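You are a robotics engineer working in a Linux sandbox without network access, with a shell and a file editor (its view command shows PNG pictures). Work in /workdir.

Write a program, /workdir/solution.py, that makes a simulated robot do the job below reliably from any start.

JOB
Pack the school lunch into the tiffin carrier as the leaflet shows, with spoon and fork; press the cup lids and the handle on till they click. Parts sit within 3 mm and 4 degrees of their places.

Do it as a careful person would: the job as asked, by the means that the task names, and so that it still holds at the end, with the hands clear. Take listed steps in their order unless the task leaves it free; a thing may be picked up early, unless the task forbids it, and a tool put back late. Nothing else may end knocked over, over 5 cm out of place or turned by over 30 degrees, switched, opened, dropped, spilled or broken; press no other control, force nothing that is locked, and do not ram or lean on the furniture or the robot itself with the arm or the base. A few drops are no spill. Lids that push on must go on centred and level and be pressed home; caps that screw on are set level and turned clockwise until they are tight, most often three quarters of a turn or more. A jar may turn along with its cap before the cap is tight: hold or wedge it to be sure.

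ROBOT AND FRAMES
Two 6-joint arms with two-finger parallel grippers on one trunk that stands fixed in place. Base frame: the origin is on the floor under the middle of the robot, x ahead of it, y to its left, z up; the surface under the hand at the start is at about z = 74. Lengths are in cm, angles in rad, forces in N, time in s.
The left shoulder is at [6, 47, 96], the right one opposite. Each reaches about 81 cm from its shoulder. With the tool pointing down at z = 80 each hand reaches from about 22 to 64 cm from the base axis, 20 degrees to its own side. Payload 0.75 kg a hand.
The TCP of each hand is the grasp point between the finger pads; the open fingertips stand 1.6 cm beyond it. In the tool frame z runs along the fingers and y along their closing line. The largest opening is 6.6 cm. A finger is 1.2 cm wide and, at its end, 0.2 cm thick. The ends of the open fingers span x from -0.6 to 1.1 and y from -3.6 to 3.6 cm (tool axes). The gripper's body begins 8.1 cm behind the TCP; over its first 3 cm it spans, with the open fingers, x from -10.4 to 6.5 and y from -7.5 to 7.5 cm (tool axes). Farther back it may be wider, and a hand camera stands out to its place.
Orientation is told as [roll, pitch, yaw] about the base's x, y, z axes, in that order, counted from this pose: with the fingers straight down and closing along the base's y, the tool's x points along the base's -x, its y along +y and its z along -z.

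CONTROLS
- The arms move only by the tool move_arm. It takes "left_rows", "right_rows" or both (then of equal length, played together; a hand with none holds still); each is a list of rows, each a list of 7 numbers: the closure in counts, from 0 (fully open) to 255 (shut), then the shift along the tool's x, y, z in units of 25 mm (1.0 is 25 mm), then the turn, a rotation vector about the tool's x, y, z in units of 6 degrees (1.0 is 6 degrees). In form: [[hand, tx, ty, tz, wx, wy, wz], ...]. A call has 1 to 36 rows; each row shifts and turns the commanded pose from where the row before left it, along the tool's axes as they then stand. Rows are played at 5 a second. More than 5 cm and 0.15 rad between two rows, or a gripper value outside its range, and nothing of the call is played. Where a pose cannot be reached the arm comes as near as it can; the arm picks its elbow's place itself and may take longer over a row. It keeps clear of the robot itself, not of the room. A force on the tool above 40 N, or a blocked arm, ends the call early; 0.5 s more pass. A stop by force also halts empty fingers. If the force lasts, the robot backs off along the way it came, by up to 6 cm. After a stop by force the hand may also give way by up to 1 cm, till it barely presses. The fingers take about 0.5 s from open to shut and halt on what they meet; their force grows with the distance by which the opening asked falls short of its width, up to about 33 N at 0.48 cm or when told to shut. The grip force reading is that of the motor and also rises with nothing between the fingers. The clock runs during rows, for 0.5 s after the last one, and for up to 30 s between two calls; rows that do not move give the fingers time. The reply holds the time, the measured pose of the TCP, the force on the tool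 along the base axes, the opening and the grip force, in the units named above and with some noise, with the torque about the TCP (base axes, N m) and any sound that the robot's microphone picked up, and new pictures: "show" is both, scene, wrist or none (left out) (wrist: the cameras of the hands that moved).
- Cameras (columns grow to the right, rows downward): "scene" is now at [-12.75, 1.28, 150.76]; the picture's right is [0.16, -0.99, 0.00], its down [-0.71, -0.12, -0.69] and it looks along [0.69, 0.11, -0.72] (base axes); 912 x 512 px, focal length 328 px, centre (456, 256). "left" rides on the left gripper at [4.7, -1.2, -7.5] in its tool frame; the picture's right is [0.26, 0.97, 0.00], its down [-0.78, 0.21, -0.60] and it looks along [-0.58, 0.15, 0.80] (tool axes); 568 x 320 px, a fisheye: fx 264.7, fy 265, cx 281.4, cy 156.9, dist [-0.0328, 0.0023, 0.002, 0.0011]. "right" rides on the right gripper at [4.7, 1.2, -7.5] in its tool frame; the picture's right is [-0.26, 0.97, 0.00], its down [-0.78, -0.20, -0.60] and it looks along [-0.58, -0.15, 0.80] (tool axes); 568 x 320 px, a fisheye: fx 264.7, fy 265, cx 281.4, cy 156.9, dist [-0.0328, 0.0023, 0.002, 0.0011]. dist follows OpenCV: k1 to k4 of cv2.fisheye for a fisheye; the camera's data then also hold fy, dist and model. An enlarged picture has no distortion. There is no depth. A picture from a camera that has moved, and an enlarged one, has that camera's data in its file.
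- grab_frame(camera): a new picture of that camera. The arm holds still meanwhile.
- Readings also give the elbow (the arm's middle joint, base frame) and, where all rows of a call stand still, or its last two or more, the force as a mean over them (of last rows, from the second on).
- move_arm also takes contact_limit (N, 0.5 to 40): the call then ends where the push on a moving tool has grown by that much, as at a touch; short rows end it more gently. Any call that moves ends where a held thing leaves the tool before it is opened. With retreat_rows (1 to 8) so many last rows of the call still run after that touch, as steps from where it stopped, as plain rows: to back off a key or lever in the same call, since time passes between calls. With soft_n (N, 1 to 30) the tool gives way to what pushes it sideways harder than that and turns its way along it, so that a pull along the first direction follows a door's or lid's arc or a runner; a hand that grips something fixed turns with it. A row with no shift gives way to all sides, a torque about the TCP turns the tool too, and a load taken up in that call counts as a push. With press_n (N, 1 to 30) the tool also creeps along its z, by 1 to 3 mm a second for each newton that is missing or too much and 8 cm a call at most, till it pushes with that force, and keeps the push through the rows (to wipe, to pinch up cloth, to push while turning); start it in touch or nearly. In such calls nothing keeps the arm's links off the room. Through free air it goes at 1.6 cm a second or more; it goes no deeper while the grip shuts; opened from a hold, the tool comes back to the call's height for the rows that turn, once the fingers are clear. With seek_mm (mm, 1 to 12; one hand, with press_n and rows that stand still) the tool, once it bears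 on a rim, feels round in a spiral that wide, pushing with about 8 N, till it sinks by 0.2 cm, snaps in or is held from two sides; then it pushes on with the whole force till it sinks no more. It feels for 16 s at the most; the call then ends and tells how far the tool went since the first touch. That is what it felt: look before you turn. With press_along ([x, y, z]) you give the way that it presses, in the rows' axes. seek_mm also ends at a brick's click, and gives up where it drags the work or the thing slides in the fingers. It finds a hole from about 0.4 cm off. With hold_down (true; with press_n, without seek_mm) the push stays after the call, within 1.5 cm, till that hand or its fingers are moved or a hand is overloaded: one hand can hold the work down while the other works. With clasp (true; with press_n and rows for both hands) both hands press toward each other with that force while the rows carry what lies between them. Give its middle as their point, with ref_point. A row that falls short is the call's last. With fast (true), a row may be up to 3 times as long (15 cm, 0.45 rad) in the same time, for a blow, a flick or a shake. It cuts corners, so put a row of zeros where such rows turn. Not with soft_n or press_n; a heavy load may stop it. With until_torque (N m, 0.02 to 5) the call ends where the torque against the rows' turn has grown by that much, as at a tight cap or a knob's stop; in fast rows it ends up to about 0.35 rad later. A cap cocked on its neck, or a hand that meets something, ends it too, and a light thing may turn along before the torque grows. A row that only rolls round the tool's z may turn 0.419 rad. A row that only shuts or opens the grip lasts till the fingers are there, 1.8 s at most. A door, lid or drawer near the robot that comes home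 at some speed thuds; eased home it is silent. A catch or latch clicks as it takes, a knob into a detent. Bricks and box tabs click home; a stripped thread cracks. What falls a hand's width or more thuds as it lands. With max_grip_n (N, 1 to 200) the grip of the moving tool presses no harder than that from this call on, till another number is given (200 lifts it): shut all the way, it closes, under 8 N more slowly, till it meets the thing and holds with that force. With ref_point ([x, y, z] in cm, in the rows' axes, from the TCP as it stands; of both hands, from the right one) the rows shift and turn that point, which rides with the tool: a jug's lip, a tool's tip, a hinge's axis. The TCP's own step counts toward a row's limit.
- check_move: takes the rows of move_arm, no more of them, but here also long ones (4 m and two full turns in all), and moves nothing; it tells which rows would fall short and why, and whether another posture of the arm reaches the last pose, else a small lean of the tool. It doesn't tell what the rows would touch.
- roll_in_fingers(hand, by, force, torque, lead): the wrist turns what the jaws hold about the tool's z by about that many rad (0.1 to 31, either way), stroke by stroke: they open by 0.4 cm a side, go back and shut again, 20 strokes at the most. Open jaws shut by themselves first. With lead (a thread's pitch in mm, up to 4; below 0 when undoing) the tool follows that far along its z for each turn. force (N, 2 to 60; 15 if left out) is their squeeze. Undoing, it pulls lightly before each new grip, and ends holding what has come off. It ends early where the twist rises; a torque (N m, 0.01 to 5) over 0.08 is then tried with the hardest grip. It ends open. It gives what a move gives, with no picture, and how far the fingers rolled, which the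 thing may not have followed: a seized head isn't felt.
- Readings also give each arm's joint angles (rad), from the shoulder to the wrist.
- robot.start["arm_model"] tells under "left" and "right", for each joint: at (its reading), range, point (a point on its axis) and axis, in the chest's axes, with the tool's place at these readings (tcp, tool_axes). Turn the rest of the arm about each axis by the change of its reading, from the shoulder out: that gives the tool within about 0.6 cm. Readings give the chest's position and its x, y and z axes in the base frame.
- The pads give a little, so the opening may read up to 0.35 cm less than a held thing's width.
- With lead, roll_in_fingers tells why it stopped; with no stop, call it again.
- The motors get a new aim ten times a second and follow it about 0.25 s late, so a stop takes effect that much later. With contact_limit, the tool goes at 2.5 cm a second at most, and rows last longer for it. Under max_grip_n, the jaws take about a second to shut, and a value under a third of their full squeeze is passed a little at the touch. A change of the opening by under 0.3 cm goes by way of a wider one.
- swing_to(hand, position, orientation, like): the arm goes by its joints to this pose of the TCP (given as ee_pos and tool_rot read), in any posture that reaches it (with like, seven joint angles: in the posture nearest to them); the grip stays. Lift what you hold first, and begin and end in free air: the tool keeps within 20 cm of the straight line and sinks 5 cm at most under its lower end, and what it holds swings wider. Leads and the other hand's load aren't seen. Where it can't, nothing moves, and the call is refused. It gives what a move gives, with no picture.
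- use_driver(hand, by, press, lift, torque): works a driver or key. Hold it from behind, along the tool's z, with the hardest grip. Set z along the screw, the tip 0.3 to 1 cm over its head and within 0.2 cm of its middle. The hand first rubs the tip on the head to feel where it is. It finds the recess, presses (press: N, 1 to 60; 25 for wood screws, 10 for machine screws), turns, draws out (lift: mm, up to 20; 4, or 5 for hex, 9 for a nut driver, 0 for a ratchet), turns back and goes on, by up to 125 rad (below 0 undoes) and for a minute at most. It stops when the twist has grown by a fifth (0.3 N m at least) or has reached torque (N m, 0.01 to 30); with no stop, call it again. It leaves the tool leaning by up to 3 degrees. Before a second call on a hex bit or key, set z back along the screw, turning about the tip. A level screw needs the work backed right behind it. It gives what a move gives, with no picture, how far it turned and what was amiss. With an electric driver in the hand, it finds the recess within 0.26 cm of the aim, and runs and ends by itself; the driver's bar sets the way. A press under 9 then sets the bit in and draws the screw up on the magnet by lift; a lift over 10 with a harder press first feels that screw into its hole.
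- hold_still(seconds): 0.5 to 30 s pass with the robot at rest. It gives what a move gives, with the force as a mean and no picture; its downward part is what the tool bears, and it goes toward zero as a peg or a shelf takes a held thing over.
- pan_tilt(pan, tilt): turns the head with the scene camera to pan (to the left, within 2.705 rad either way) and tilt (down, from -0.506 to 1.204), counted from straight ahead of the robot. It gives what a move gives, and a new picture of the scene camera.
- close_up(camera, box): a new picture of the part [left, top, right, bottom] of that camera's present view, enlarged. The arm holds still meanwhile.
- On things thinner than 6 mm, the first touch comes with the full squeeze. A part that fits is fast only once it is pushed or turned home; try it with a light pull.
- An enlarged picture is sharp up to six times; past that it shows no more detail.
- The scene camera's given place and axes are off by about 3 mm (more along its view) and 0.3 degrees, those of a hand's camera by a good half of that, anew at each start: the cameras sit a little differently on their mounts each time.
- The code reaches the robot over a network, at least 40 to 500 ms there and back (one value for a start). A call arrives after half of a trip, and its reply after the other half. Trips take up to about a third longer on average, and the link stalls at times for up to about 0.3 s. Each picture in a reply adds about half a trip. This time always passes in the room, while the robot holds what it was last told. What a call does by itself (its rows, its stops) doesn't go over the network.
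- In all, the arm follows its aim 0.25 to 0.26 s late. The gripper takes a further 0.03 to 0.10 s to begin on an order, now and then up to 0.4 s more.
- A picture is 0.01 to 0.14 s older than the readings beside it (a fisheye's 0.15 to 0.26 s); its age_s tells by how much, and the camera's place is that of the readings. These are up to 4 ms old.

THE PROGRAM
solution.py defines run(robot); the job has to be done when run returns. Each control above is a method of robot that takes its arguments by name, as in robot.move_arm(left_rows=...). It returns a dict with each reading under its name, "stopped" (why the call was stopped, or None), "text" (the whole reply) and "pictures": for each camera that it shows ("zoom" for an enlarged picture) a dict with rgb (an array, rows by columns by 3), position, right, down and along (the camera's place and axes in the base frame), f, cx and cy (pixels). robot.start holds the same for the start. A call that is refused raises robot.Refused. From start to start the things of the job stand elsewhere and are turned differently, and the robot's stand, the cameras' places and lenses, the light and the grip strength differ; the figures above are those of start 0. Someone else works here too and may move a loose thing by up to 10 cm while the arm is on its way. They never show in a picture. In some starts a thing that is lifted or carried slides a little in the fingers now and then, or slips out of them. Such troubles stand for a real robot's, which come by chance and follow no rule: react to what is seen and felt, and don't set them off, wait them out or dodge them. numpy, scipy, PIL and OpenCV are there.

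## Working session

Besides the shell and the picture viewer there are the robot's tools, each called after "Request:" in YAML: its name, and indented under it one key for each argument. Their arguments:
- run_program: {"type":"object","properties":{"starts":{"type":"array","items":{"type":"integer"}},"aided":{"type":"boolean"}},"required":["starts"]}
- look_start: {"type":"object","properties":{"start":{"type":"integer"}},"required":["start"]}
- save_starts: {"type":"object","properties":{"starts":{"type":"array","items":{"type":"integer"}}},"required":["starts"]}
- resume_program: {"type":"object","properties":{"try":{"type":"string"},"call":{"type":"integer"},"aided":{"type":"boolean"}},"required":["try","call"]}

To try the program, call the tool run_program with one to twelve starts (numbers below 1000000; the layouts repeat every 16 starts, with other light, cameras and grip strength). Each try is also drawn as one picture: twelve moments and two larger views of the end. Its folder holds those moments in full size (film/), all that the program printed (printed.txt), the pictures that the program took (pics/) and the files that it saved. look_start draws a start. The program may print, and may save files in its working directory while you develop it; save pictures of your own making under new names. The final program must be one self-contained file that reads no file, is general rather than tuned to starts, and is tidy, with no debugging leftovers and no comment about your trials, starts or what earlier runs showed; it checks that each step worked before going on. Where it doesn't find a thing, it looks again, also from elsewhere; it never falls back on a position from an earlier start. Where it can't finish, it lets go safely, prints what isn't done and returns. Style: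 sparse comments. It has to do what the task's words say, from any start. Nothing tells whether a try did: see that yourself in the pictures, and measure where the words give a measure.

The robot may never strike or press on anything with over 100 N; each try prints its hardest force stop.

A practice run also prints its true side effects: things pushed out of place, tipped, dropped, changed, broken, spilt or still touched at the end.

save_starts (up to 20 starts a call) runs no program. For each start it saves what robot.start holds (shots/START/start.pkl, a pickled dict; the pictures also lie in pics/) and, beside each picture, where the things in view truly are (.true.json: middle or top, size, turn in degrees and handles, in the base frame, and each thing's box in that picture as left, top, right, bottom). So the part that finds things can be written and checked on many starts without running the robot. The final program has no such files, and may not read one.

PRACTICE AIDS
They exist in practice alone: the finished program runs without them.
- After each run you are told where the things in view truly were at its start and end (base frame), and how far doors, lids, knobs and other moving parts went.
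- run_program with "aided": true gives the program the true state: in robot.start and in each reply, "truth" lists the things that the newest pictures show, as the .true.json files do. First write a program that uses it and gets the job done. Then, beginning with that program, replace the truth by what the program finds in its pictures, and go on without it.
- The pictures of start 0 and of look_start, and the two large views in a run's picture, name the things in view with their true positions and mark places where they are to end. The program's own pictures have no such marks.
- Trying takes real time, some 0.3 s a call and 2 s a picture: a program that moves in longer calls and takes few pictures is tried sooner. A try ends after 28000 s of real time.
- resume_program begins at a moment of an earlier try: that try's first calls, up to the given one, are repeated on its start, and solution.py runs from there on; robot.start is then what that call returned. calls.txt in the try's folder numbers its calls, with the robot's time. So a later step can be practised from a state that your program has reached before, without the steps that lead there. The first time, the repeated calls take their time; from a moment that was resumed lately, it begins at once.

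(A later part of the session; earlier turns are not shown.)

```bash
cd /workdir; cat src/a_geom.py src/b_shapes.py src/c_arm.py
```

```text
"""Packs the tiffin carrier as its leaflet shows. Lengths are in cm, angles in rad; poses are 4 x 4 matrices."""
import copy
import functools
import itertools
import re
from typing import NamedTuple

import cv2
import numpy as np
from numpy.linalg import inv
from scipy.ndimage import binary_erosion
from scipy.optimize import least_squares
from scipy.spatial import ConvexHull, cKDTree
from scipy.spatial.transform import Rotation

TABLE = 74.0
DOWN = np.diag([-1.0, 1.0, -1.0, 1.0])
UP = np.array([0.0, 0.0, 1.0])


class Trouble(Exception):
    """A step that did not work and may be tried again."""


class Stopped(Trouble):
    """A move that the robot ended early."""


class Slipped(Trouble):
    """A load that has left the fingers."""


class GiveUp(Exception):
    """A step that cannot be done."""


def shift(x=0.0, y=0.0, z=0.0):
    T = np.eye(4)
    T[:3, 3] = x, y, z
    return T


def turn(axis, angle):
    T = np.eye(4)
    i, j = (axis + 1) % 3, (axis + 2) % 3
    T[i, i] = T[j, j] = np.cos(angle)
    T[j, i] = np.sin(angle)
    T[i, j] = -T[j, i]
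    return T


def twist(x):
    """The pose for a shift and a rotation vector."""
    T = shift(*x[:3])
    T[:3, :3] = cv2.Rodrigues(np.array(x[3:6], float))[0]
    return T


def untwist(T):
    return np.r_[T[:3, 3], Rotation.from_matrix(T[:3, :3]).as_rotvec()]


def apply(T, points):
    return np.asarray(points, float) @ T[:3, :3].T + T[:3, 3]


def flat(x, y, z=TABLE, yaw=0.0):
    return shift(x, y, z) @ turn(2, yaw)


def yaw_of(T):
    return np.arctan2(T[1, 0], T[0, 0])


def lean_of(T):
    return np.arccos(np.clip(T[2, 2], -1, 1))


def level(T):
    return flat(*T[:3, 3], yaw_of(T))


def wrap(angle, period=2 * np.pi):
    return (angle + period / 2) % period - period / 2


def unit(v):
    return v / (np.linalg.norm(v, axis=-1, keepdims=True) + 1e-12)


def apart(A, B):
    return np.linalg.norm(A[:2, 3] - B[:2, 3])


def first(items):
    return items[0]


def between(A, B, step=1.0, angle=0.08):
    """Poses on the straight way from A (left out) to B."""
    x = untwist(inv(A) @ B)
    n = int(max(np.linalg.norm(x[:3]) / step, np.linalg.norm(x[3:]) / angle)) + 1
    return [A @ twist(x * i / n) for i in range(1, n)] + [B]


# ---------------------------------------------------------------- shapes

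TIP = 1.6
FULL_GAP = 6.6
POST = 6.25
POCKET = 7.6
CAP_SEAT = 2.2
DIVIDER = 3.0
# How a thing's inside differs from its outside in Lab colour; zeros stand for any difference.
ANY, DARK = (0, 0, 0), (-1, 0, 0)
TEAL, BROWN, YELLOW = (0, -1.2, -0.6), (-0.2, 1.4, 0.2), (0, 0, 1)


def box(x0, x1, y0, y1, z0, z1):
    return np.array(list(itertools.product((x0, x1), (y0, y1), (z0, z1))), float)


def ring(r, z, n=16, wide=None):
    a = (np.arange(n) + 0.5) * 2 * np.pi / n
    return np.column_stack([r * np.cos(a), (wide or r) * np.sin(a), np.full(n, float(z))])


def segment(a, b, step):
    n = max(2, int(np.linalg.norm(np.subtract(b, a)) / step))
    return np.linspace(a, b, 2 * n + 1)[1::2]


class Solid:
    """Convex pieces, each given by its corners."""

    def __init__(self, pieces):
        faces = [np.unique(ConvexHull(piece).equations.round(4), axis=0) for piece in pieces]
        most = max(map(len, faces))
        self.planes = np.array([np.resize(f, (most, 4)) for f in faces], np.float32)
        self.corners = np.vstack(pieces)

    def heights(self, points):
        return self.planes[..., :3] @ np.asarray(points, np.float32).T + self.planes[..., 3:]

    def distance(self, points):
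        return self.heights(points).max(1).min(0)

    def hides(self, points, eye, grown):
        a, b = self.heights([eye]) - grown, self.heights(points) - grown
        cross = a / np.where(np.abs(a - b) < 1e-6, 1e-6, a - b)
        enter = np.where(a > 0, np.where(b < 0, cross, 2), 0).max(1)
        leave = np.where((a <= 0) & (b > 0), cross, 1).min(1)
        return (enter < leave).any(0)


class Shape:
    """A part: convex pieces, dots on its surface, and the edges and round skins that show in pictures."""

    def __init__(self, radius, height, turns, weight=0.3, floor=0.0):
        self.radius, self.height, self.turns, self.weight, self.floor = radius, height, turns, weight, floor
        self.pieces = []
        self.dots = np.zeros((0, 3))
        self.edges = np.zeros((0, 12))
        self.skins = np.zeros((0, 9))

    def fill(self, corners, dots):
        self.pieces.append(corners)
        self.dots = np.vstack([self.dots, dots])

    def edge(self, points, along, out, tone):
        self.edges = np.vstack([self.edges, np.hstack(np.broadcast_arrays(points, unit(along), out, tone))])

    def skin(self, points, normals, tone):
        self.skins = np.vstack([self.skins, np.hstack(np.broadcast_arrays(points, unit(normals), tone))])

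    def circle(self, r, z, tone=ANY, wide=None):
        points = ring(r, z, int(24 + 10 * r), wide)
        self.edge(points, np.roll(points, -1, 0) - np.roll(points, 1, 0), points * [1, 1, 0], tone)

    def line(self, *corners, step=0.4):
        for a, b in zip(corners, corners[1:]):
            self.edge(segment(a, b, step), np.subtract(b, a), UP, ANY)

    def oblong(self, x0, x1, y0, y1, z, step=0.25):
        self.line((x0, y0, z), (x1, y0, z), (x1, y1, z), (x0, y1, z), (x0, y0, z), step=step)

    def block(self, *bounds, marked=(), step=0.5):
        corners = box(*bounds)
        pairs = [(a, b) for a, b in itertools.combinations(corners, 2) if (a != b).sum() == 1]
        self.fill(corners, np.vstack([corners] + [segment(a, b, 0.6) for a, b in pairs]))
        for a, b in pairs:
            if np.argmax(a != b) in marked:
                self.line(a, b, step=step)

    def drum(self, r, z0, z1, tone=None, at=np.eye(4)):
        levels = np.linspace(z0, z1, int((z1 - z0) / 1.2) + 2)
        dots = [ring(r, z, int(8 + r * (18 if z == z1 else 7))) for z in levels] + [ring(r / 2, z1, 12)]
        self.fill(apply(at, np.vstack([ring(r, z0), ring(r, z1)])), apply(at, np.vstack(dots)))
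        if tone:
            points = np.vstack([ring(r, z, 90) for z in segment(z0 + 0.15, z1 - 0.15, 0.35)])
            self.skin(apply(at, points), points * [1, 1, 0] @ at[:3, :3].T, tone)

    def ball(self, size, z, tone):
        def sphere(n):
            height, angle = np.linspace(-1, 1, 2 * n + 1)[1::2], np.arange(n) * 2.39996
            across = np.sqrt(1 - height ** 2)
            return np.column_stack([across * np.cos(angle), across * np.sin(angle), height])
        self.fill(sphere(20) * size + UP * z, sphere(90) * size + UP * z)
        self.skin(sphere(1500) * size + UP * z, sphere(1500) / size, tone)

    def wall(self, r, z0, z1):
        self.drum(r, z0, z1)
        self.pieces.pop()
        self.dots = self.dots[:-12]
        rim = ring(r, 0)
        for pair in zip(rim, np.roll(rim, 1, 0)):
            self.pieces.append(np.array([p * k + UP * z for p in pair for k in (0.972, 1) for z in (z0, z1)]))

    def askew(self, yaw):
        """How far this yaw is from the nearest at which the part looks as it does unturned."""
        return wrap(yaw, 2 * np.pi / self.turns) if self.turns else 0.0

    def finish(self):
        self.solid = Solid(self.pieces)
        self.corners = self.solid.corners[ConvexHull(self.solid.corners).vertices]
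        self.hull = Solid([self.corners])
        return self


def tin_shape(turns, floor):
    tin = Shape(5.85, 5.6, turns, 1.3 * floor, floor)
    tin.wall(5.85, 0.6, 5.6)
    tin.drum(5.6, 0, floor)
    tin.circle(5.85, 5.6)
    tin.circle(5.7, 5.6)
    tin.circle(5.85, 0.6)
    return tin


def cup_shape():
    cup = Shape(2.2, 3.1, 0)
    cup.wall(2.2, 0, 3.1)
    cup.drum(2.1, 0, 2.6)
    cup.circle(2.2, 3.1)
    cup.circle(2.08, 3.1)
    return cup


def cap_shape(z):
    cap = Shape(2.5, z + 1.3, 0)
    cap.drum(2.5, z, z + 1.3, TEAL)
    cap.circle(2.5, z, TEAL)
    cap.circle(2.48, z + 1.25, TEAL)
    return cap


def cutlery_shape():
    piece = Shape(1.4, 13.0, 2)
    piece.block(-0.125, 0.125, -0.55, 0.55, 0, 8.8, marked=(2,), step=0.3)
    return piece


def make_shapes():
    frame = Shape(8.2, 19.7, 2, 1.0)
    frame.wall(5.85, 0, 0.9)
    frame.circle(5.85, 0.9)
    frame.circle(5.55, 0.9)
    for side in (-1, 1):
        u, p = side * POST, side * POCKET
        frame.block(u - 0.15, u + 0.15, -0.9, 0.9, 0, 18.2, marked=(2,), step=0.8)
        frame.block(u - 0.15, u + 0.15, -0.475, 0.475, 18.2, 19.7, marked=(2,), step=0.25)
        frame.block(p - 0.55, p + 0.55, -0.95, 0.95, 8.3, 13.5, marked=(2,), step=0.6)
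        frame.oblong(p - 0.55, p + 0.55, -0.95, 0.95, 13.5)
        frame.oblong(p - 0.25, p + 0.25, -0.69, 0.69, 13.5)

    divided = tin_shape(4, 0.8)
    divided.block(-5.6, 5.6, -0.06, 0.06, 0.8, DIVIDER)
    divided.block(-0.06, 0.06, -5.6, 5.6, 0.8, DIVIDER)
    for side in (-0.06, 0.06):
        divided.line((-5.5, side, DIVIDER), (5.5, side, DIVIDER))
        divided.line((side, -5.5, DIVIDER), (side, 5.5, DIVIDER))

    lid = Shape(5.85, 2.8, 0, 0.8)
    lid.drum(5.85, 0, 0.8)
    lid.drum(3.0, 0.8, 1.3)
    lid.drum(1.3, 1.3, 2.8)
    lid.circle(5.85, 0.7)
    lid.circle(1.28, 2.8)

    egg = Shape(2.55, 1.9, 2)
    egg.fill(np.vstack([ring(2.55, 1.9, 12, 2.05), ring(1.3, 0.2, 12, 1.05)]),
             np.vstack([ring(2.55, 1.9, 50, 2.05), ring(2.1, 0.9, 20, 1.7), ring(1.2, 1.9, 8)]))
    egg.circle(2.55, 1.9, wide=2.05)
    egg.circle(1.27, 1.92, YELLOW)

    fritter = Shape(1.75, 2.9, 0)
    fritter.ball(np.array([1.7, 1.7, 1.44]), 1.45, BROWN)

    closed = cap_shape(CAP_SEAT)
    closed.drum(2.2, 0, CAP_SEAT)

    handle = Shape(7.0, 4.8, 2)
    handle.block(-6.9, 6.9, -1.3, 1.3, 0, 0.4)
    handle.oblong(-6.9, 6.9, -1.3, 1.3, 0.4, step=0.35)
    handle.drum(0.8, -3.3, 3.3, DARK, shift(z=4.0) @ turn(1, np.pi / 2))
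    for side in (-1, 1):
        handle.oblong(side * POST - 0.275, side * POST + 0.275, -0.64, 0.64, 0.4, step=0.15)
        handle.block(side * 4.4 - 0.25, side * 4.4 + 0.25, -0.25, 0.25, 0.4, 4.1)

    spoon = cutlery_shape()
    spoon.ball(np.array([0.25, 1.4, 2.1]), 10.9, ANY)

    fork = cutlery_shape()
    fork.block(-0.125, 0.125, -1.1, 1.1, 9.6, 13.0, marked=(2,), step=0.3)

    stand = Shape(6.0, 3.6, 2)
    stand.block(-2.35, 2.35, -5.5, 5.5, 0, 3.6, marked=(0, 1))

    tray = Shape(12.0, 0.9, 2)
    for side in (-1, 1):
        tray.block(-9.8, 9.8, side * 6.7 - 0.25, side * 6.7 + 0.25, 0, 0.8)
        tray.block(side * 10.5 - 0.25, side * 10.5 + 0.25, -6.0, 6.0, 0, 0.8)
        tray.line((-8.5, side * 6.97, 0.7), (8.5, side * 6.97, 0.7))
        tray.line((side * 10.8, -4.8, 0.7), (side * 10.8, 4.8, 0.7))

    shapes = {"frame": frame, "noodle tin": tin_shape(0, 2.8), "plain tin": tin_shape(0, 0.8), "divided tin": divided,
              "lid": lid, "egg": egg, "fritter": fritter, "stew cup": cup_shape(), "sauce cup": cup_shape(),
              "cup lid": cap_shape(0), "closed cup": closed, "handle": handle, "spoon": spoon, "fork": fork, "stand": stand, "tray": tray}
    return {kind: shape.finish() for kind, shape in shapes.items()}


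SHAPES = make_shapes()


@functools.lru_cache(None)
def hand_solid(sign, gap, pieces=None):
    """The two fingers, then the gripper's body, cameras and wrist, in the tool frame."""
    finger = np.vstack([box(-0.35, 0.9, 0, 0.2, TIP, TIP), box(-2.5, 2.55, 0.35, 2.7, -3.7, -3.7),
                        box(-3.0, 3.0, 0.45, 2.8, -5.1, -5.1), box(-2.2, 2.2, 0.45, 2.8, -7.4, -7.4)]) + [0, gap / 2, 0]
    depth_camera = np.vstack([box(-11.2, -7.0, -2.4, 2.4, -9.4, -9.4), box(-11.3, -5.8, -2.4, 2.4, -11.5, -11.5),
                              box(-10.5, -5.8, -2.4, 2.4, -13.4, -13.4)])
    rail = np.vstack([box(-2.2, 2.2, -7.5, 7.5, -10.2, -7.4), box(-3.7, 3.2, -2.5, 2.5, -10.2, -7.9)])
    return Solid([finger, finger * [1, -1, 1], rail,
                  box(3.0, 6.5, sign * 1.2 - 1, sign * 1.2 + 1, -9.3, -7.0), depth_camera,
                  box(-7.0, 2.0, -2.3, 2.3, -13.6, -10.0), box(-3.0, 3.0, -2.8, 2.8, -22.0, -13.6)][:pieces])


UPPER_ARM = Solid([box(-9.5, 4.5, -5, 5, -31, 4.5)])
FOREARM = Solid([box(-4, 4, -4, 4, -31, 3), box(-4, 4, -6, 6, -33, -19)])
LIMB_DOTS = np.vstack([ring(4.5, z, 8) for z in range(-30, 3, 3)])


class Thing:
    def __init__(self, kind, pose):
        self.kind, self.pose = kind, pose
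        self.shape = SHAPES[kind]
        self.packed = self.lost = self.clicked = False
        self.score = 1.0

    def dots(self):
        return apply(self.pose, self.shape.dots)


# ---------------------------------------------------------------- arms

DEAD_BAND = np.array([4.0, 12.5, 6.5, 1.5, 1.5, 5.0]) * 1e-3
GIVE = np.array([6.0, 2.05, 2.3, 10.0, 9.3, 10.0]) * 1e-5
STICK = np.array([1.3, 2.0, 3.0, 1.0, 1.0, 1.5]) * 1e-3


class Link:
    """The robot, with its newest readings, and whether something has clicked."""

    def __init__(self, robot):
        self.robot = robot
        self.now = robot.start
        self.clicked = False

    def call(self, name, **arguments):
        try:
            reply = getattr(self.robot, name)(**arguments)
        except self.robot.Refused as why:
            raise Trouble(f"{name} was refused: {why}")
        if "left_ee_pos" in reply:
            self.now = reply
        self.clicked |= bool(re.search("click|snap", str(reply.get("heard"))))
        return reply


class Arm:
    # The likely size of an arm's errors: joint zeros, base shift and tilt, camera shift and turn.
    spread = np.r_[0.04, 0.02, 0.02, 0.07, 0.07, 0.07, 1.2, 1.2, 0.6, 0.004, 0.004, 1e-5, [0.17] * 3, [0.003] * 3]
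    likely = 0

    def __init__(self, link, side):
        self.link, self.side = link, side
        self.sign = 1 if side == "right" else -1
        model = link.now["arm_model"][side]
        points = np.array(model["point"])
        self.shoulder = points[1] + link.now["chest position"]
        self.upper = np.linalg.norm(points[3] - points[1])
        self.fore = np.linalg.norm(points[5] - points[3])
        self.hand = np.linalg.norm(model["tcp"] - points[5])
        reach = points[3] - points[1]
        self.crook = np.arccos(reach[2] / self.upper) - model["at"][1]
        self.limits = np.delete(model["range"], 2, 0)
        self.mount = inv(self.read_pose()) @ camera_pose(link.now["pictures"][side])
        self.errors = np.zeros(len(self.spread))
        self.nudge = np.eye(4)
        self.gain = None
        self.aim = self.read_pose()
        self.aim_known = False
        self.slack = np.zeros(6)
        self.bias = np.array([0, -0.0025, 0.001, 0, 0, 0])
        self.band = DEAD_BAND.copy()
        self.goal = self.read_joints()
        self.closure = 0
        self.load = None
        self.grip = None
        self.hold = None
        self.way_out = []
        self.push = 0.0
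        self.push_point = (0, 0, TIP)

    def reading(self, name):
        return self.link.now[f"{self.side}_{name}"]

    @property
    def gap(self):
        return self.reading("finger_gap")

    def read_pose(self):
        T = shift(*self.reading("ee_pos"))
        T[:3, :3] = Rotation.from_euler("xyz", self.reading("tool_rot")).as_matrix()
        return T @ DOWN

    def read_joints(self):
        q = np.delete(self.reading("joint angles"), 2)
        fine = self.solve(self.read_pose())
        return fine if fine is not None and np.abs(fine - q).max() < 0.02 else q

    def chain(self, q):
        """Elbow, wrist and tool frames for these joint angles."""
        s = self.sign
        elbow = shift(*self.shoulder) @ turn(2, s * q[0]) @ turn(1, q[1] + self.crook) @ shift(z=self.upper)
        wrist = elbow @ turn(1, q[2] - self.crook) @ shift(z=self.fore) @ turn(2, s * q[3])
        return elbow, wrist, wrist @ turn(1, q[4]) @ turn(2, s * q[5]) @ shift(z=self.hand)

    def solve(self, T):
        w = T[:3, 3] - T[:3, 2] * self.hand - self.shoulder
        cos = (w @ w - self.upper ** 2 - self.fore ** 2) / (2 * self.upper * self.fore)
        if abs(cos) >= 1:
            return None
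        bend, waist = np.arccos(cos), np.arctan2(w[1], w[0])
        rise = np.arctan2(np.hypot(w[0], w[1]), w[2]) - np.arctan2(self.fore * np.sin(bend), self.upper + self.fore * cos)
        M = (turn(2, waist) @ turn(1, rise + bend)).T @ T
        return np.array([self.sign * waist, rise - self.crook, bend + self.crook, self.sign * np.arctan2(M[1, 2], M[0, 2]),
                         np.arccos(np.clip(M[2, 2], -1, 1)), self.sign * np.arctan2(M[2, 1], -M[2, 0])])

    def base(self, errors):
        return self.nudge @ shift(*self.shoulder) @ twist(errors[6:12]) @ shift(*-self.shoulder)

    def pose(self, q=None, errors=None):
        """Where the tool truly is."""
        q = self.read_joints() if q is None else q
        errors = self.errors if errors is None else errors
        return self.base(errors) @ self.chain(q + errors[:6])[2]

    def eye(self, errors=None):
        return self.mount @ twist((self.errors if errors is None else errors)[12:])

    def camera(self, q, errors):
        return self.pose(q, errors) @ self.eye(errors)

    def solid(self, gap=None, pieces=None):
        return hand_solid(self.sign, round(self.gap if gap is None else gap, 1), pieces)

    def body(self):
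        """The solids that make up the arm, and their poses."""
        q = self.read_joints()
        elbow, wrist, _ = (self.base(self.errors) @ T for T in self.chain(q + self.errors[:6]))
        return [(UPPER_ARM, elbow), (FOREARM, wrist), (self.solid(), self.pose(q))]

    def joints(self, T, bend=0.3):
        """Joint readings that put the tool truly at T; None if that is out of easy reach."""
        q = self.solve(inv(self.base(self.errors)) @ T)
        if q is None:
            return None
        q = q - self.errors[:6]
        inside = (q > self.limits[:, 0] + 0.08).all() and (q < self.limits[:, 1] - 0.08).all()
        return q if inside and q[2] - self.crook > bend and 0.2 < q[4] < 2.05 and abs(q[3]) < 1.9 else None

    def carrying(self, pose):
        """The tool's pose that has the load at this pose; at the end of the arm's reach the load leans a little."""
        pivot, axis = shift(*pose[:3, 3]), unit(np.cross(pose[:3, 3] - self.shoulder, UP))
        for lean in np.arange(0, 0.12, 0.01):
            T = pivot @ twist(np.r_[0, 0, 0, lean * axis]) @ inv(pivot) @ pose @ inv(self.grip)
            if self.joints(T) is not None:
                return T
        raise Trouble(f"the {self.load.kind} can't be brought to where it should go")

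    def levers(self, q, point=(0, 0, 0)):
        """How each joint moves and turns a point of the tool (6 x 6), and the arm's frames."""
        elbow, wrist, tool = frames = self.chain(q)
        pitch = wrist[:3, 1]
        axes = np.array([UP * self.sign, elbow[:3, 1], elbow[:3, 1], wrist[:3, 2] * self.sign, pitch, tool[:3, 2] * self.sign])
        arms = apply(tool, point) - [self.shoulder, self.shoulder, elbow[:3, 3], *[wrist[:3, 3]] * 3]
        return np.vstack([np.cross(axes, arms).T, axes.T]), frames

    def sag(self, q):
        """How far the joints give way under the arm's weight, its load and the push that it is to give."""
        moves, (elbow, wrist, _) = self.levers(q, (-0.7, 0, -10))
        upper, fore = np.hypot(*(elbow[:2, 3] - self.shoulder[:2])), np.hypot(*(wrist[:2, 3] - elbow[:2, 3]))
        torque = -9.8 * moves[2] + [0, 12.7 * upper * np.sign(q[1] + self.crook) + 4.8 * fore, 4.8 * fore, 0, 0, 0]
        if self.load:
            torque -= self.load.shape.weight * self.levers(q, self.grip[:3, 3])[0][2]
        if self.push:
            torque += self.push * self.levers(q, self.push_point)[0][2]
        return GIVE * torque

    def send(self, poses, rest=1, **options):
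        aims = [self.aim]
        for T in poses:
            aims += between(aims[-1], T, 4.8, 0.145)
        aims += aims[-1:] * rest
        for i in range(0, len(aims) - 1, 36):
            part = aims[i:i + 37]
            steps = [untwist(inv(A) @ B) / np.repeat([2.5, np.radians(6)], 3) for A, B in zip(part, part[1:])]
            reply = self.link.call("move_arm", **{f"{self.side}_rows": [[self.closure, *map(float, x)] for x in steps]}, **options)
            self.aim = part[-1]
            if reply["stopped"]:
                self.forget_aim()
                slipped = re.search("slip|left the|leaves", reply["stopped"])
                raise (Slipped if slipped else Stopped)(f"the {self.side} arm was stopped: {reply['stopped']}")

    def forget_aim(self):
        self.goal = self.read_joints()
        self.slack[:] = 0
        self.aim = self.chain(self.goal - self.sag(self.goal))[2]
        self.aim_known = False

    def command(self, q):
        """The pose to ask for so that the joints come to rest at q, in spite of sag and friction."""
        self.slack = np.clip(self.slack + (q - self.goal) / 0.001, -1, 1)
        self.goal = q
        return self.chain(q - self.sag(q) + self.bias + self.slack * self.band)[2]

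    def learn(self, driven):
        """Updates sag and friction from where the joints that were driven through free air came to rest."""
        short = np.clip(self.goal - self.read_joints(), -0.008, 0.008) * driven * (np.abs(self.slack) > 0.9)
        self.bias += short * [0.1, 0.4, 0.3, 0.03, 0.05, 0.03]
        self.band = np.clip(self.band + short * self.slack * [0.15, 0.15, 0.15, 0.03, 0.03, 0.05], DEAD_BAND / 2, DEAD_BAND * 2)

    def follow(self, path, speed=3.0, free=True):
        """Plays a path of joint angles, at about `speed` cm a row, with an easy start and end."""
        self.goal = self.read_joints()
        path = np.array([self.goal, *path])
        tools = [self.chain(q)[2] for q in path]
        steps = np.array([untwist(inv(A) @ B) for A, B in zip(tools, tools[1:])])
        cost = np.max([np.linalg.norm(steps[:, :3], axis=1) / speed,
                       np.linalg.norm(steps[:, 3:], axis=1) / np.minimum(0.11, 0.05 * speed),
                       np.abs(np.diff(path, axis=0)).max(1) / 0.15], axis=0)
        along = np.r_[0, np.cumsum(cost + 1e-6)]
        n = int(along[-1] + (1.5 if along[-1] > 1 else 0)) + 1
        pace = np.minimum(np.minimum(np.arange(n), np.arange(n)[::-1]) * 0.45 + 0.4, 1)
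        marks = np.cumsum(pace) / pace.sum() * along[-1]
        knots = np.column_stack([np.interp(marks, along, column) for column in path.T])
        self.send([self.command(q) for q in knots], rest=2)
        if free:
            if np.linalg.norm(self.miss(self.pose(path[-1]))[:3]) > 1.4:
                raise Trouble(f"the {self.side} arm is held up by something")
            self.learn(np.abs(path[-1] - path[0]) > 0.004)

    def line(self, T, start=None):
        start = self.pose() if start is None else start
        path = [self.joints(P, 0.15) for P in between(start, T)]
        if any(q is None for q in path) or np.abs(np.diff([self.joints(start, 0.1), *path], axis=0)).max() > 0.6:
            raise Trouble("a straight move is out of reach")
        return path

    def move(self, T, speed=1.5, free=True):
        self.follow(self.line(T), speed, free)

    def miss(self, T, point=(0, 0, 0)):
        now = self.pose()
        return np.r_[apply(T, point) - apply(now, point), untwist(T @ inv(now))[3:]]

    def settle(self, T, point=(0, 0, 0), close=0.09, height=0.15, lean=0.02, yaw=0.02, tries=6):
        """Corrects by the readings till the tool's `point` is where T has it; joints that stick are moved only at need."""
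        room = np.array([close, close, height, lean, lean, yaw])
        for attempt in range(tries + 1):
            miss = self.miss(T, point) / room
            if max(np.hypot(*miss[:2]), *np.abs(miss[2:])) < 1:
                return True
            if attempt == tries:
                return False
            q = self.read_joints()
            moves = self.levers(q + self.errors[:6], point)[0] / room[:, None]
            choices = []
            for used in itertools.product((False, True), repeat=6):
                part = moves * used
                step = np.linalg.solve(part.T @ part + np.eye(6), part.T @ miss)
                cost = np.sum((miss - part @ step) ** 2) + np.sum((part * STICK) ** 2)
                choices.append((cost + (0 if any(used) else 1e9), used, step))
            _, used, step = min(choices, key=lambda choice: choice[0])
            self.slack, self.goal = np.where(used, np.sign(step), self.slack / 2), q + step
            self.send([self.command(self.goal)])
            self.learn(used)

    def anchor(self):
        """In free air: gives the arm a known aim again."""
        if not self.aim_known:
            self.swing(self.goal)

    def swing(self, q):
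        self.goal = q
        self.slack[:] = 0
        self.aim = self.chain(q - self.sag(q))[2]
        rpy = Rotation.from_matrix((self.aim @ DOWN)[:3, :3]).as_euler("xyz")
        self.link.call("swing_to", hand=self.side, position=self.aim[:3, 3].tolist(), orientation=rpy.tolist(),
                       like=np.insert(q, 2, 0).tolist())
        self.aim_known = True

    def open(self, gap=FULL_GAP):
        self.closure = int(np.clip(round(255 * (1 - gap / FULL_GAP)), 0, 255))
        self.send([], rest=2)

    def shut(self, force):
        self.closure = 255
        self.send([], rest=4, max_grip_n=force)


def camera_pose(picture):
    u, _, v = np.linalg.svd(np.column_stack([picture[k] for k in ("right", "down", "along")]))
    T = shift(*picture["position"])
    T[:3, :3] = u @ v
    return T
```

```bash
cd /workdir; cat src/d_vision.py src/e_find.py
```

```text
# ---------------------------------------------------------------- vision

TABLE_COLOUR = np.array([165, 152, 128]) / 255
BEARINGS = 8


class Camera:
    """A camera with the shift and turn by which its given place is off."""

    likely = 0

    def __init__(self, spread, gain=None):
        self.spread, self.gain = np.array(spread), gain
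        self.errors = np.zeros(6)

    def camera(self, given, errors):
        return given @ twist(errors)


def straightened(picture, f=280.0, size=(840, 480)):
    """A fisheye picture as a pinhole camera would take it."""
    lens = np.array([[picture["f"], 0, picture["cx"]], [0, picture["fy"], picture["cy"]], [0, 0, 1]])
    pinhole = np.array([[f, 0, size[0] / 2], [0, f, size[1] / 2], [0, 0, 1]])
    x, y = cv2.fisheye.initUndistortRectifyMap(lens, np.array(picture["dist"], float), np.eye(3), pinhole, size, cv2.CV_32F)
    rgb = cv2.remap(picture["rgb"], x, y, cv2.INTER_CUBIC, borderMode=cv2.BORDER_REPLICATE)
    filled = (y > 2) & (y < len(picture["rgb"]) - 3)
    return {**picture, "rgb": rgb, "filled": filled, "f": f, "cx": size[0] / 2 + 0.5, "cy": size[1] / 2 + 0.5}


class View:
    """A picture, the camera that took it, and the solids, placed from that camera, that may hide things in it."""

    def __init__(self, picture, owner, state, blockers=()):
        self.owner, self.state, self.blockers = owner, state, list(blockers)
        self.f, self.centre = picture["f"], np.array([picture["cx"], picture["cy"]]) - 0.5
        self.size = np.array(picture["rgb"].shape[1::-1])
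        self.filled = np.pad(picture.get("filled", np.ones(self.size[::-1], bool))[4:-4, 4:-4], 4)
        self.update()
        rgb = picture["rgb"].astype(np.float32) / 255
        if owner.gain is None:
            owner.gain = (TABLE_COLOUR / self.table_colour(rgb)).astype(np.float32)
        rgb = cv2.GaussianBlur(rgb * owner.gain, (0, 0), 0.7)
        self.hsv = cv2.cvtColor(rgb, cv2.COLOR_RGB2HSV)
        self.lab = cv2.cvtColor(np.clip(rgb * 0.85, 0, 1), cv2.COLOR_RGB2Lab)

    def update(self):
        self.pose = self.owner.camera(self.state, self.owner.errors)
        self.eye = self.pose[:3, 3]

    def table_colour(self, rgb):
        grid = np.stack(np.meshgrid(np.arange(30, 66.0), np.arange(-15, 58.0), TABLE), -1).reshape(-1, 3)
        grid = grid[self.sees(grid)]
        return np.median(self.pick(rgb, self.project(grid)), axis=0)

    def depth(self, points):
        return (points - self.eye) @ self.pose[:3, 2]

    def project(self, points):
        local = (points - self.eye) @ self.pose[:3, :3]
        return self.centre + self.f * local[..., :2] / np.maximum(local[..., 2:], 0.1)

    def onto(self, pixels, z):
        rays = np.column_stack([(np.atleast_2d(pixels) - self.centre) / self.f, np.ones(len(np.atleast_2d(pixels)))])
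        rays = rays @ self.pose[:3, :3].T
        return self.eye + rays * ((z - self.eye[2]) / np.minimum(rays[:, 2:], -1e-3))

    def pick(self, image, pixels):
        at = np.clip(np.rint(pixels).astype(int), 0, self.size - 1)
        return image[at[..., 1], at[..., 0]]

    def sees(self, points, things=(), own=None):
        seen = (self.depth(points) > 2) & self.pick(self.filled, self.project(points))
        solids = [(solid, self.pose @ pose, 0.1) for solid, pose in self.blockers]
        for thing in things:
            rays, to = unit(points - self.eye), thing.pose[:3, 3] + thing.pose[:3, 2] * thing.shape.height / 2 - self.eye
            if (np.linalg.norm(np.cross(rays, to), axis=1) < np.hypot(thing.shape.radius, thing.shape.height / 2)).any():
                solids.append((thing.shape.solid, thing.pose, -0.04 if thing is own or thing.packed else 0.05))
        for solid, pose, grown in solids:
            if seen.any():
                back = inv(pose)
                seen[seen] = ~solid.hides(apply(back, points[seen]), apply(back, self.eye), grown)
        return seen

    def outline(self, thing, things=()):
        """The edges of a thing that should show: point, direction, outward side and tone, in its own frame."""
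        shape = thing.shape
        rays = unit(shape.skins[:, :3] - apply(inv(thing.pose), self.eye))
        rim = np.abs((rays * shape.skins[:, 3:6]).sum(1)) < 0.04
        skin = shape.skins[rim]
        marks = np.vstack([shape.edges, np.hstack([skin[:, :3], unit(np.cross(skin[:, 3:6], rays[rim])), skin[:, 3:]])])
        return marks[self.sees(apply(thing.pose, marks[:, :3]), {thing, *things}, thing)]

    def normals(self, pose, marks):
        points = apply(pose, marks[:, :3])
        pixels = self.project(points)
        along = unit(self.project(points + 0.01 * marks[:, 3:6] @ pose[:3, :3].T) - pixels)
        across = along[:, ::-1] * [1, -1]
        out = self.project(points + 0.01 * marks[:, 6:9] @ pose[:3, :3].T) - pixels
        return points, pixels, across * np.where((across * out).sum(1, keepdims=True) < 0, -1, 1)

    def peaks(self, pixels, across, tones, reach):
        """Edges that cross the normal through each pixel: their offsets and strengths (0 to 1)."""
        offsets = np.arange(-reach - 1.5, reach + 1.6, 0.5)
        track = pixels[:, None] + across[:, None] * offsets[:, None]
        aside = across[:, None, ::-1] * [1, -1]
        rows = [cv2.remap(self.lab, (track + k * aside).astype(np.float32), None, cv2.INTER_LINEAR,
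                          borderMode=cv2.BORDER_REPLICATE) for k in (-1.5, 0, 1.5)]
        mean = sum(rows) / 3
        slope = (mean[:, :-4] - mean[:, 4:]) / 2
        power = np.where(tones.any(1)[:, None], (slope * tones[:, None]).sum(2), np.linalg.norm(slope, axis=2))
        a, b, c = power[:, :-2], power[:, 1:-1], power[:, 2:]
        skew = np.linalg.norm(rows[0] - rows[2], axis=2)[:, 3:-3] / 3
        clear = np.maximum(b - skew - 0.3, 0) * (b > a) * (b >= c)
        return offsets[3:-3] + np.clip(0.25 * (a - c) / np.minimum(a - 2 * b + c, -1e-6), -0.5, 0.5), clear / (clear + 1.5)

    @functools.lru_cache(16)
    def edge_maps(self, slack):
        """For each bearing of an edge's normal, how much more edge there is near a pixel than round about (per cent)."""
        dx, dy = (cv2.Sobel(self.lab, cv2.CV_32F, i, 1 - i) / 8 for i in (1, 0))
        xx, xy, yy = (cv2.GaussianBlur((a * b).sum(2), (0, 0), 1.2) for a, b in ((dx, dx), (dx, dy), (dy, dy)))
        maps = []
        for angle in np.arange(BEARINGS, dtype=np.float32) * np.float32(np.pi / BEARINGS):
            across = np.cos(angle) ** 2 * xx + np.sin(2 * angle) * xy + np.sin(angle) ** 2 * yy
            clear = np.maximum(np.sqrt(np.abs(across)) - 1.6 * np.sqrt(np.abs(xx + yy - across)) - 0.1, 0)
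            near = cv2.dilate(clear / (clear + 1), cv2.getStructuringElement(cv2.MORPH_ELLIPSE, (slack | 1,) * 2))
            near = cv2.GaussianBlur(near, (0, 0), slack / 2)
            maps.append(np.rint(100 * (near - 0.6 * cv2.blur(near, (6 * slack + 9,) * 2)) * self.filled).astype(np.int8))
        return np.dstack(maps)

    def match(self, pixels, across, slack):
        """The mean edge value for each set of pixels."""
        bearing = np.rint(np.arctan2(across[:, 1], across[:, 0]) / np.pi * BEARINGS).astype(int) % BEARINGS
        x, y = np.moveaxis(np.clip(np.rint(pixels).astype(int), 0, self.size - 1), -1, 0)
        return self.edge_maps(int(np.clip(round(slack), 1, 12)))[y, x, bearing].mean(-1) / 100

    def colour(self, name):
        hue, strength, value = self.hsv.transpose(2, 0, 1)
        low, high, pale, deep, dim, bright = COLOURS[name]
        return ((hue - low) % 360 <= high - low) & (strength >= pale) & (strength <= deep) & (value >= dim) & (value <= bright)


# Ranges of hue, saturation and value, with the table's colour made the same in all pictures.
COLOURS = {"fritter": (5, 33, 0.52, 1, 0.15, 0.9), "yolk": (38, 62, 0.45, 1, 0.6, 9), "sauce": (340, 371, 0.4, 1, 0.25, 9),
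           "teal": (150, 205, 0.25, 1, 0.15, 9), "black": (0, 360, 0, 0.45, 0, 0.36), "wood": (15, 37, 0.36, 0.75, 0.25, 9),
           "stew": (38, 75, 0.12, 0.45, 0.9, 9), "noodle": (25, 60, 0.5, 1, 0.2, 9), "white": (0, 360, 0, 0.16, 0.68, 9),
           "steel": (0, 360, 0, 0.155, 0.3, 9), "bright": (0, 360, 0, 1, 0.72, 9), "table": (27, 51, 0.16, 0.36, 0.25, 0.9)}


class Loose:
    """Things that move as one in a fit, by a shift and turn about `pivot` that lies within about `spread` of `likely`."""

    def __init__(self, things, spread, pivot=None, riders=(), likely=0):
        self.things, self.spread, self.likely = things, np.maximum(spread, 1e-5), likely
        self.pivot = things[0].pose if pivot is None else pivot
        self.homes = {thing: thing.pose for thing in (*things, *riders)}
        self.errors = np.zeros(6)
        self.support, self.count, self.doubt = 0.0, 0, self.spread

    def update(self):
        moved = self.pivot @ twist(self.errors) @ inv(self.pivot)
        for thing, home in self.homes.items():
            thing.pose = moved @ home

    def undo(self):
        self.errors = np.zeros(6)
        self.update()


def adjust(views, groups, others=(), cameras=(), reach=0.3):
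    """Moves the groups, and the cameras named, till the things' edges lie on those in the pictures."""
    unknowns = [*groups, *cameras]
    ends = np.cumsum([0] + [len(unknown.spread) for unknown in unknowns])
    slots = {unknown: slice(a, b) for unknown, a, b in zip(unknowns, ends, ends[1:])}
    spread = np.concatenate([unknown.spread for unknown in unknowns])
    everything = {*others, *(thing for group in groups for thing in group.things)}
    widths = [*np.geomspace(max(reach, 0.05), 0.04, 3 + int(reach * 12)), 0.03, 0.03]
    for round_, width in enumerate(widths):
        if round_ in (0, len(widths) - 3):
            sights = [(view, group, thing, view.outline(thing, everything))
                      for view in views for group in groups for thing in group.things]
        levers = {view: camera_levers(view) for view in views if view.owner in cameras}
        normal = np.diag(spread ** -2.0)
        pull = np.concatenate([unknown.likely - unknown.errors for unknown in unknowns]) / spread ** 2
        tally = {group: np.zeros(2) for group in groups}
        for view, group, thing, marks in sights:
            if len(marks) < 4:
                continue
            points, pixels, across = view.normals(thing.pose, marks)
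            depth = np.maximum(view.depth(points), 1)
            scale = view.f / depth
            blur = np.clip(width * scale, 0.8, 14)
            offsets, strength = view.peaks(pixels, across, marks[:, 9:], np.ceil(2.5 * blur.max()))
            weights = strength * np.exp(-0.5 * (offsets / blur[:, None]) ** 2)
            total = weights.sum(1)
            target = (weights * offsets).sum(1) / (total + 1e-9)
            trust = total / (total + 0.25) / (0.3 + (0.025 * scale) ** 2 + 0.1 * blur ** 2) / 3
            tally[group] += (((strength > 0.2) & (np.abs(offsets) < np.maximum(1.1, 0.06 * scale)[:, None])).any(1).sum(), len(marks))
            slope = np.column_stack([across * scale[:, None], -((pixels - view.centre) * across).sum(1) / depth])
            slope = slope @ view.pose[:3, :3].T
            rows = np.zeros((len(marks), len(spread)))
            about = group.pivot @ shift(*group.errors[:3])
            rows[:, slots[group]] = np.hstack([slope @ about[:3, :3], np.cross(points - about[:3, 3], slope) @ about[:3, :3]])
            if view in levers:
                rows[:, slots[view.owner]] = -np.hstack([slope, np.cross(points - view.eye, slope)]) @ levers[view]
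            normal += rows.T @ (rows * trust[:, None])
            pull += rows.T @ (target * trust)
        step = np.linalg.solve(normal, pull)
        for unknown in unknowns:
            unknown.errors = unknown.errors + step[slots[unknown]]
        for item in [*groups, *views]:
            item.update()
    doubt = np.sqrt(np.diag(np.linalg.inv(normal)))
    for group in groups:
        group.count, group.doubt = tally[group][1], doubt[slots[group]]
        group.support = tally[group][0] / max(group.count, 1)


def camera_levers(view):
    """How each unknown of a camera shifts and turns it."""
    errors = view.owner.errors
    nudged = [view.owner.camera(view.state, errors + 1e-4 * unit_step) for unit_step in np.eye(len(errors))]
    turns = [T[:3, :3] @ view.pose[:3, :3].T for T in nudged]
    return np.array([[*(T[:3, 3] - view.eye), R[2, 1], R[0, 2], R[1, 0]] for T, R in zip(nudged, turns)]).T / 1e-4


def scan(views, thing, reach, step, yaws=(0,), others=()):
    """Slides and turns a thing to where its edges fit the pictures best; gives how well they do."""
    steps = np.arange(-round(reach / step), round(reach / step) + 1) * step
    moves = np.stack(np.meshgrid(steps, steps, 0), -1).reshape(-1, 3)
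    home, best = thing.pose, (-1, thing.pose)
    for yaw in yaws:
        thing.pose = home @ turn(2, yaw)
        scores, count = np.zeros(len(moves)), 0
        for view in views:
            marks = view.outline(thing, others)
            if len(marks) >= 10:
                points, _, across = view.normals(thing.pose, marks[::len(marks) // 110 + 1])
                slack = 1.2 * step * view.f / view.depth(home[:3, 3])
                scores += view.match(view.project(points + moves[:, None]), across, slack) * len(marks)
                count += len(marks)
        if count and scores.max() / (count + 10) > best[0]:
            best = scores.max() / (count + 10), shift(*moves[scores.argmax()]) @ thing.pose
    thing.pose = best[1]
    return best[0]


def aim_roughly(view, things, reach):
    """Points of the things, and where the picture shows them if its camera is turned by up to `reach`."""
    marks = [view.normals(thing.pose, view.outline(thing, things)) for thing in things]
    points, across = (np.vstack([mark[i] for mark in marks]) for i in (0, 2))
    points, across = points[::len(points) // 300 + 1], across[::len(points) // 300 + 1]
    local, best = apply(inv(view.pose), points), np.zeros(3)
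    for span in (reach, reach / 5):
        steps = np.linspace(-span, span, 21)
        turns = best + np.stack(np.meshgrid(steps, steps, steps[2::4] * 0.8), -1).reshape(-1, 3)
        rays = local @ Rotation.from_rotvec(turns).as_matrix()
        pixels = view.centre + view.f * rays[..., :2] / rays[..., 2:]
        scores = view.match(pixels, across, max(3, span * view.f / 6))
        best = turns[scores.argmax()]
    return points[::10], pixels[scores.argmax()][::10]


def calibrate_roughly(arm, views, things):
    for reach in (0.16, 0.06):
        matches = [aim_roughly(view, things, reach) for view in views]

        def misfit(errors):
            arm.errors = errors * arm.spread
            misses = []
            for view, (points, pixels) in zip(views, matches):
                view.update()
                miss = (view.project(points) - pixels).ravel() / 4
                misses.append(miss / (1 + np.mean(miss ** 2)) ** 0.4)
            return np.concatenate([errors, *misses])
        misfit(least_squares(misfit, arm.errors / arm.spread, max_nfev=30).x)


# ---------------------------------------------------------------- finding the things

AREA = 22.0, 76.0, -26.0, 70.0
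COUNTS = {"frame": 1, "noodle tin": 1, "divided tin": 1, "plain tin": 1, "lid": 1, "stand": 1, "handle": 1, "egg": 2,
          "fritter": 4, "sauce cup": 1, "stew cup": 1, "cup lid": 2, "tray": 1}
# A patch of colour on a thing: its name, height and half sizes.
PATCHES = {"fritter": ("fritter", 1.45, 1.4, 1.4), "egg": ("yolk", 1.9, 1.1, 1.1), "sauce cup": ("sauce", 2.8, 1.7, 1.7),
           "stew cup": ("stew", 2.8, 1.7, 1.7), "cup lid": ("teal", 1.2, 2.1, 2.1), "closed cup": ("teal", 3.7, 2.1, 2.1),
           "noodle tin": ("noodle", 4.5, 3.5, 3.5), "handle": ("black", 4.0, 3.2, 0.6),
           "stand": ("wood", 3.0, 2.0, 5.0), "tray": ("steel", 0.3, 10.0, 6.3)}


def resting(thing, slide=0.3):
    """A thing that stands on the table; food may also lie on the tray or lean on its rim."""
    height, food = thing.pose[2, 3] - TABLE, thing.kind in ("egg", "fritter")
    rise, lean = 0.25 if food or height > 1.2 else 0.03, 0.04 * (thing.kind == "egg")
    likely = np.r_[0, 0, (0.1 * food - height) * (height < 1.2), np.cross(thing.pose[:3, 2], UP) * (lean_of(thing.pose) < 0.5)]
    spread = [slide, slide, rise, lean, lean, 0.3 * slide * bool(thing.shape.turns)]
    return Loose([thing], spread, shift(*thing.pose[:3, 3]), likely=likely)


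def slotted(piece, slot):
    """A spoon or fork that stands in a slot, which sets its turn."""
    off = inv(piece.pose) @ slot
    off = off @ turn(2, piece.shape.askew(yaw_of(off)) - yaw_of(off))
    return Loose([piece], [0.15, 0.15, 0.05, 0.03, 0.03, 0.005], likely=untwist(off))


def seated(thing, entry):
    """A part that has been let go in its place."""
    rise, lean = (0.25, 0.04) if entry.guide else (0.06, 0.03 * (thing.kind == "egg"))
    return Loose([thing], [0.3, 0.3, rise, lean, lean, 0.1 * bool(thing.shape.turns)])


def colour_seeds(view, kind):
    name, z, length, width = PATCHES[kind]
    step = 0.2 if length < 4 else 0.4
    grid = np.stack(np.meshgrid(np.arange(*AREA[:2], step), np.arange(*AREA[2:], step), TABLE + z), -1)[:, :, 0]
    mask, table = (np.float32(view.pick(view.colour(colour) & view.filled, view.project(grid))) for colour in (name, "table"))
    mask, norm, count = (mask - table, np.inf, 1) if kind == "tray" else (mask, 2, COUNTS[kind] + 7)
    n = int((max(length, width) + 3) / step)
    x, y = np.meshgrid(*[np.arange(-n, n + 1) * step] * 2)
    yaws, fits = np.arange(0, np.pi, 0.2) if length != width else [0], []
    for yaw in yaws:
        u, v = x * np.cos(yaw) + y * np.sin(yaw), y * np.cos(yaw) - x * np.sin(yaw)
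        inner, near, far = (np.linalg.norm([u / (length + k), v / (width + k)], norm, axis=0) < 1 for k in (0, 1, 2.5))
        fits.append(cv2.filter2D(mask, -1, inner / inner.sum() - (far & ~near) / (far & ~near).sum()))
    on_table = np.minimum(cv2.GaussianBlur(table, (0, 0), (3 + width) / step) / 0.35, 1)
    best = cv2.GaussianBlur(np.max(fits, axis=0), (0, 0), 1.5) * on_table
    best[grid[..., 0] > AREA[1] - 2 * max(0, width - 2.5)] = 0
    top = (best == cv2.dilate(best, np.ones((int(3 / step) | 1,) * 2))) & (best > 0.2)
    seeds = sorted(zip(-best[top], map(tuple, grid[top]), np.argmax(fits, axis=0)[top]))[:count]
    return [flat(*point[:2], yaw=yaws[i]) for _, point, i in seeds]


def ring_seeds(view, kind):
    found = []
    for x, y in itertools.product(np.arange(AREA[0] + 7, AREA[1], 7.0), np.arange(AREA[2] + 5, AREA[3], 7.0)):
        thing = Thing("plain tin" if "tin" in kind else "lid", flat(x, y))
        found.append((scan([view], thing, 3.6, 0.4), thing.pose))
    return [pose for score, pose in sorted(found, key=lambda item: -item[0])[:9] if score > 0]


def colour_share(views, name, points, others=(), unseen=0.5):
    hits = np.concatenate([view.pick(view.colour(name), view.project(points[view.sees(points, others)])) for view in views])
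    return hits.mean() if len(hits) > 4 else unseen


def patch_share(views, kind, pose, others):
    name, z, length, width = PATCHES[kind]
    return colour_share(views, name, apply(pose, np.vstack([ring(length * k, z, 16, width * k) for k in (0.45, 0.9)])), others)


def edge_share(views, thing, others, chosen):
    hits = [np.zeros(0)]
    for view in views:
        marks = view.outline(thing, others)
        marks = marks[chosen(marks)]
        if len(marks):
            offsets, strength = view.peaks(*view.normals(thing.pose, marks)[1:], marks[:, 9:], 3)
            hits.append(((strength > 0.3) & (np.abs(offsets) < 1.5)).any(1))
    return np.concatenate(hits).sum() / (sum(map(len, hits)) + 1)


def likeness(views, group, others=()):
    """How well a fitted thing's edges and colours agree with the pictures, from 0 to 1."""
    thing = group.things[0]
    others = [other for other in others if other is not thing]
    score = 0.5 + group.support / 2 if thing.kind == "tray" else group.support * min(1, group.count / 25)
    length, width = thing.shape.corners.max(0)[:2] + 1
    around = apply(thing.pose, ring(length, 0, 40, width) * (1.15 if thing.kind == "tray" else 1))
    if thing.kind not in ("egg", "fritter") and thing.pose[2, 3] < TABLE + 0.3:
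        score *= min(1, 0.3 + colour_share(views, "table", around, [thing, *others]) / 0.6)
    if thing.kind in PATCHES:
        score *= min(1, patch_share(views, thing.kind, thing.pose, others) / (0.35 if thing.kind in ("stew cup", "tray") else 0.6))
    elif "tin" in thing.kind:
        score *= 1 - patch_share(views, "noodle tin", thing.pose, others)
    if thing.kind == "egg":
        score *= min(1, 0.3 + colour_share(views, "white", apply(thing.pose, ring(2.1, 1.9, 24, 1.7)), others) / 0.5)
    if thing.kind == "stew cup":
        wall = apply(thing.pose, np.vstack([ring(2.3, z, 24) for z in (1.0, 1.7, 2.4)]))
        score *= 1 - 0.7 * colour_share(views, "bright", wall, [thing, *others], 0)
    if thing.kind == "divided tin":
        score *= min(1, edge_share(views, thing, others, lambda marks: np.isclose(marks[:, 2], DIVIDER)) / 0.6)
    return score


def still_there(views, group, others):
    """Whether a known thing's edges show where it is expected, or else its edges and colours together."""
    return group.support > (0.3 if group.things[0].kind in ("stand", "tray") else 0.55) or likeness(views, group, others) > 0.33


def overlap(a, b):
    if "tray" in (a.kind, b.kind) and a.kind != b.kind or apart(a.pose, b.pose) > a.shape.radius + b.shape.radius:
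        return False
    if a.pose[2, 3] > TABLE + 2 and (b.shape.radius > 5 or abs(a.pose[2, 3] - b.pose[2, 3]) > 1):
        return False
    return any((one.shape.hull.distance(apply(inv(one.pose), other.dots())) < -0.35).mean() > 0.04
               for one, other in ((a, b), (b, a))) or apart(a.pose, b.pose) < 1.5


def in_line(views, a, b):
    """Whether two things of one kind show at the same spot in all pictures."""
    middles = [thing.pose[:3, 3] + UP * thing.shape.height / 2 for thing in (a, b)]
    return a.kind == b.kind and all(np.linalg.norm(np.cross(unit(middles[0] - view.eye), middles[1] - view.eye)) < 1.2 for view in views)


def find(views, kind, known, wall, count=1, least=0.42, seeds=None):
    """The best matches for a kind of thing that take no known thing's place."""
    shape, found = SHAPES[kind], []
    turn_step = min(0.3, 0.5 / shape.radius)
    yaws = np.arange(0, 2 * np.pi / shape.turns, turn_step) if shape.turns else np.zeros(1)
    if kind in ("tray", "stand", "handle"):
        yaws = np.arange(-0.35, 0.36, turn_step)
    for view in views:
        for seed in (colour_seeds if kind in PATCHES else ring_seeds)(view, kind) if seeds is None else seeds:
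            taken = (np.linalg.norm((seed - other.pose)[:3, 3]) < 1.5 and "tray" not in (kind, other.kind) for other in known)
            if seed[1, 3] > wall or any(taken):
                continue
            thing = Thing(kind, seed)
            scan([view], thing, {"tray": 1.2, "stand": 2.4, "handle": 1.6, "noodle tin": 2.4}.get(kind, 0.8), 0.4, yaws)
            scan([view], thing, 0.45, 0.15, np.linspace(-0.6, 0.6, 5) * turn_step if shape.turns else (0,), known)
            group = resting(thing)
            adjust(views, [group], known, reach=0.15)
            thing.score = likeness(views, group, known) * (thing.dots()[:, 1].max() < wall + 2)
            found.append(thing)
    chosen = []
    for thing in sorted(found, key=lambda thing: -thing.score):
        if thing.score > least and not any(overlap(thing, other) or in_line(views, thing, other) for other in [*known, *chosen]):
            chosen.append(thing)
    return chosen[:count]


def left_edge(view):
    """The y at which the table's colour ends on the left."""
    x, y = np.meshgrid(np.arange(30, 80.0), np.arange(50, 85, 0.2), indexing="ij")
    yellow = view.pick(view.lab, view.project(np.dstack([x, y, np.full_like(x, TABLE)])))[..., 2]
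    step = cv2.filter2D(yellow, -1, np.repeat([[0.2, -0.2]], 5, axis=1), borderType=cv2.BORDER_REPLICATE)
    return y[0, np.clip(step, 0, 5).mean(0).argmax()]


def clutter(view, things, wall):
    """Dots on all that may stand on the table besides the known things: what hides it, as high as that reaches."""
    free = np.uint8(view.colour("table"))
    for thing in things:
        for piece in [thing.shape.corners] if thing.kind != "frame" else thing.shape.pieces + [ring(6, 0)]:
            outline = cv2.convexHull(np.int32(view.project(apply(thing.pose, piece)) + 0.5))
            cv2.fillConvexPoly(free, outline, 1)
            cv2.polylines(free, [outline], True, 1, int(view.f / 45))
    free = cv2.morphologyEx(cv2.medianBlur(free, 3), cv2.MORPH_CLOSE, np.ones((3, 3)))
    grid = np.stack(np.meshgrid(np.arange(28, 88.0, 1.5), np.arange(-42, wall - 2, 1.5), np.arange(0.2, 33, 1.5) + TABLE), -1)
    taken = np.cumprod(view.pick(free, view.project(grid)) == 0, axis=2) > 0
    return grid[taken & ~binary_erosion(taken, border_value=1)]
```

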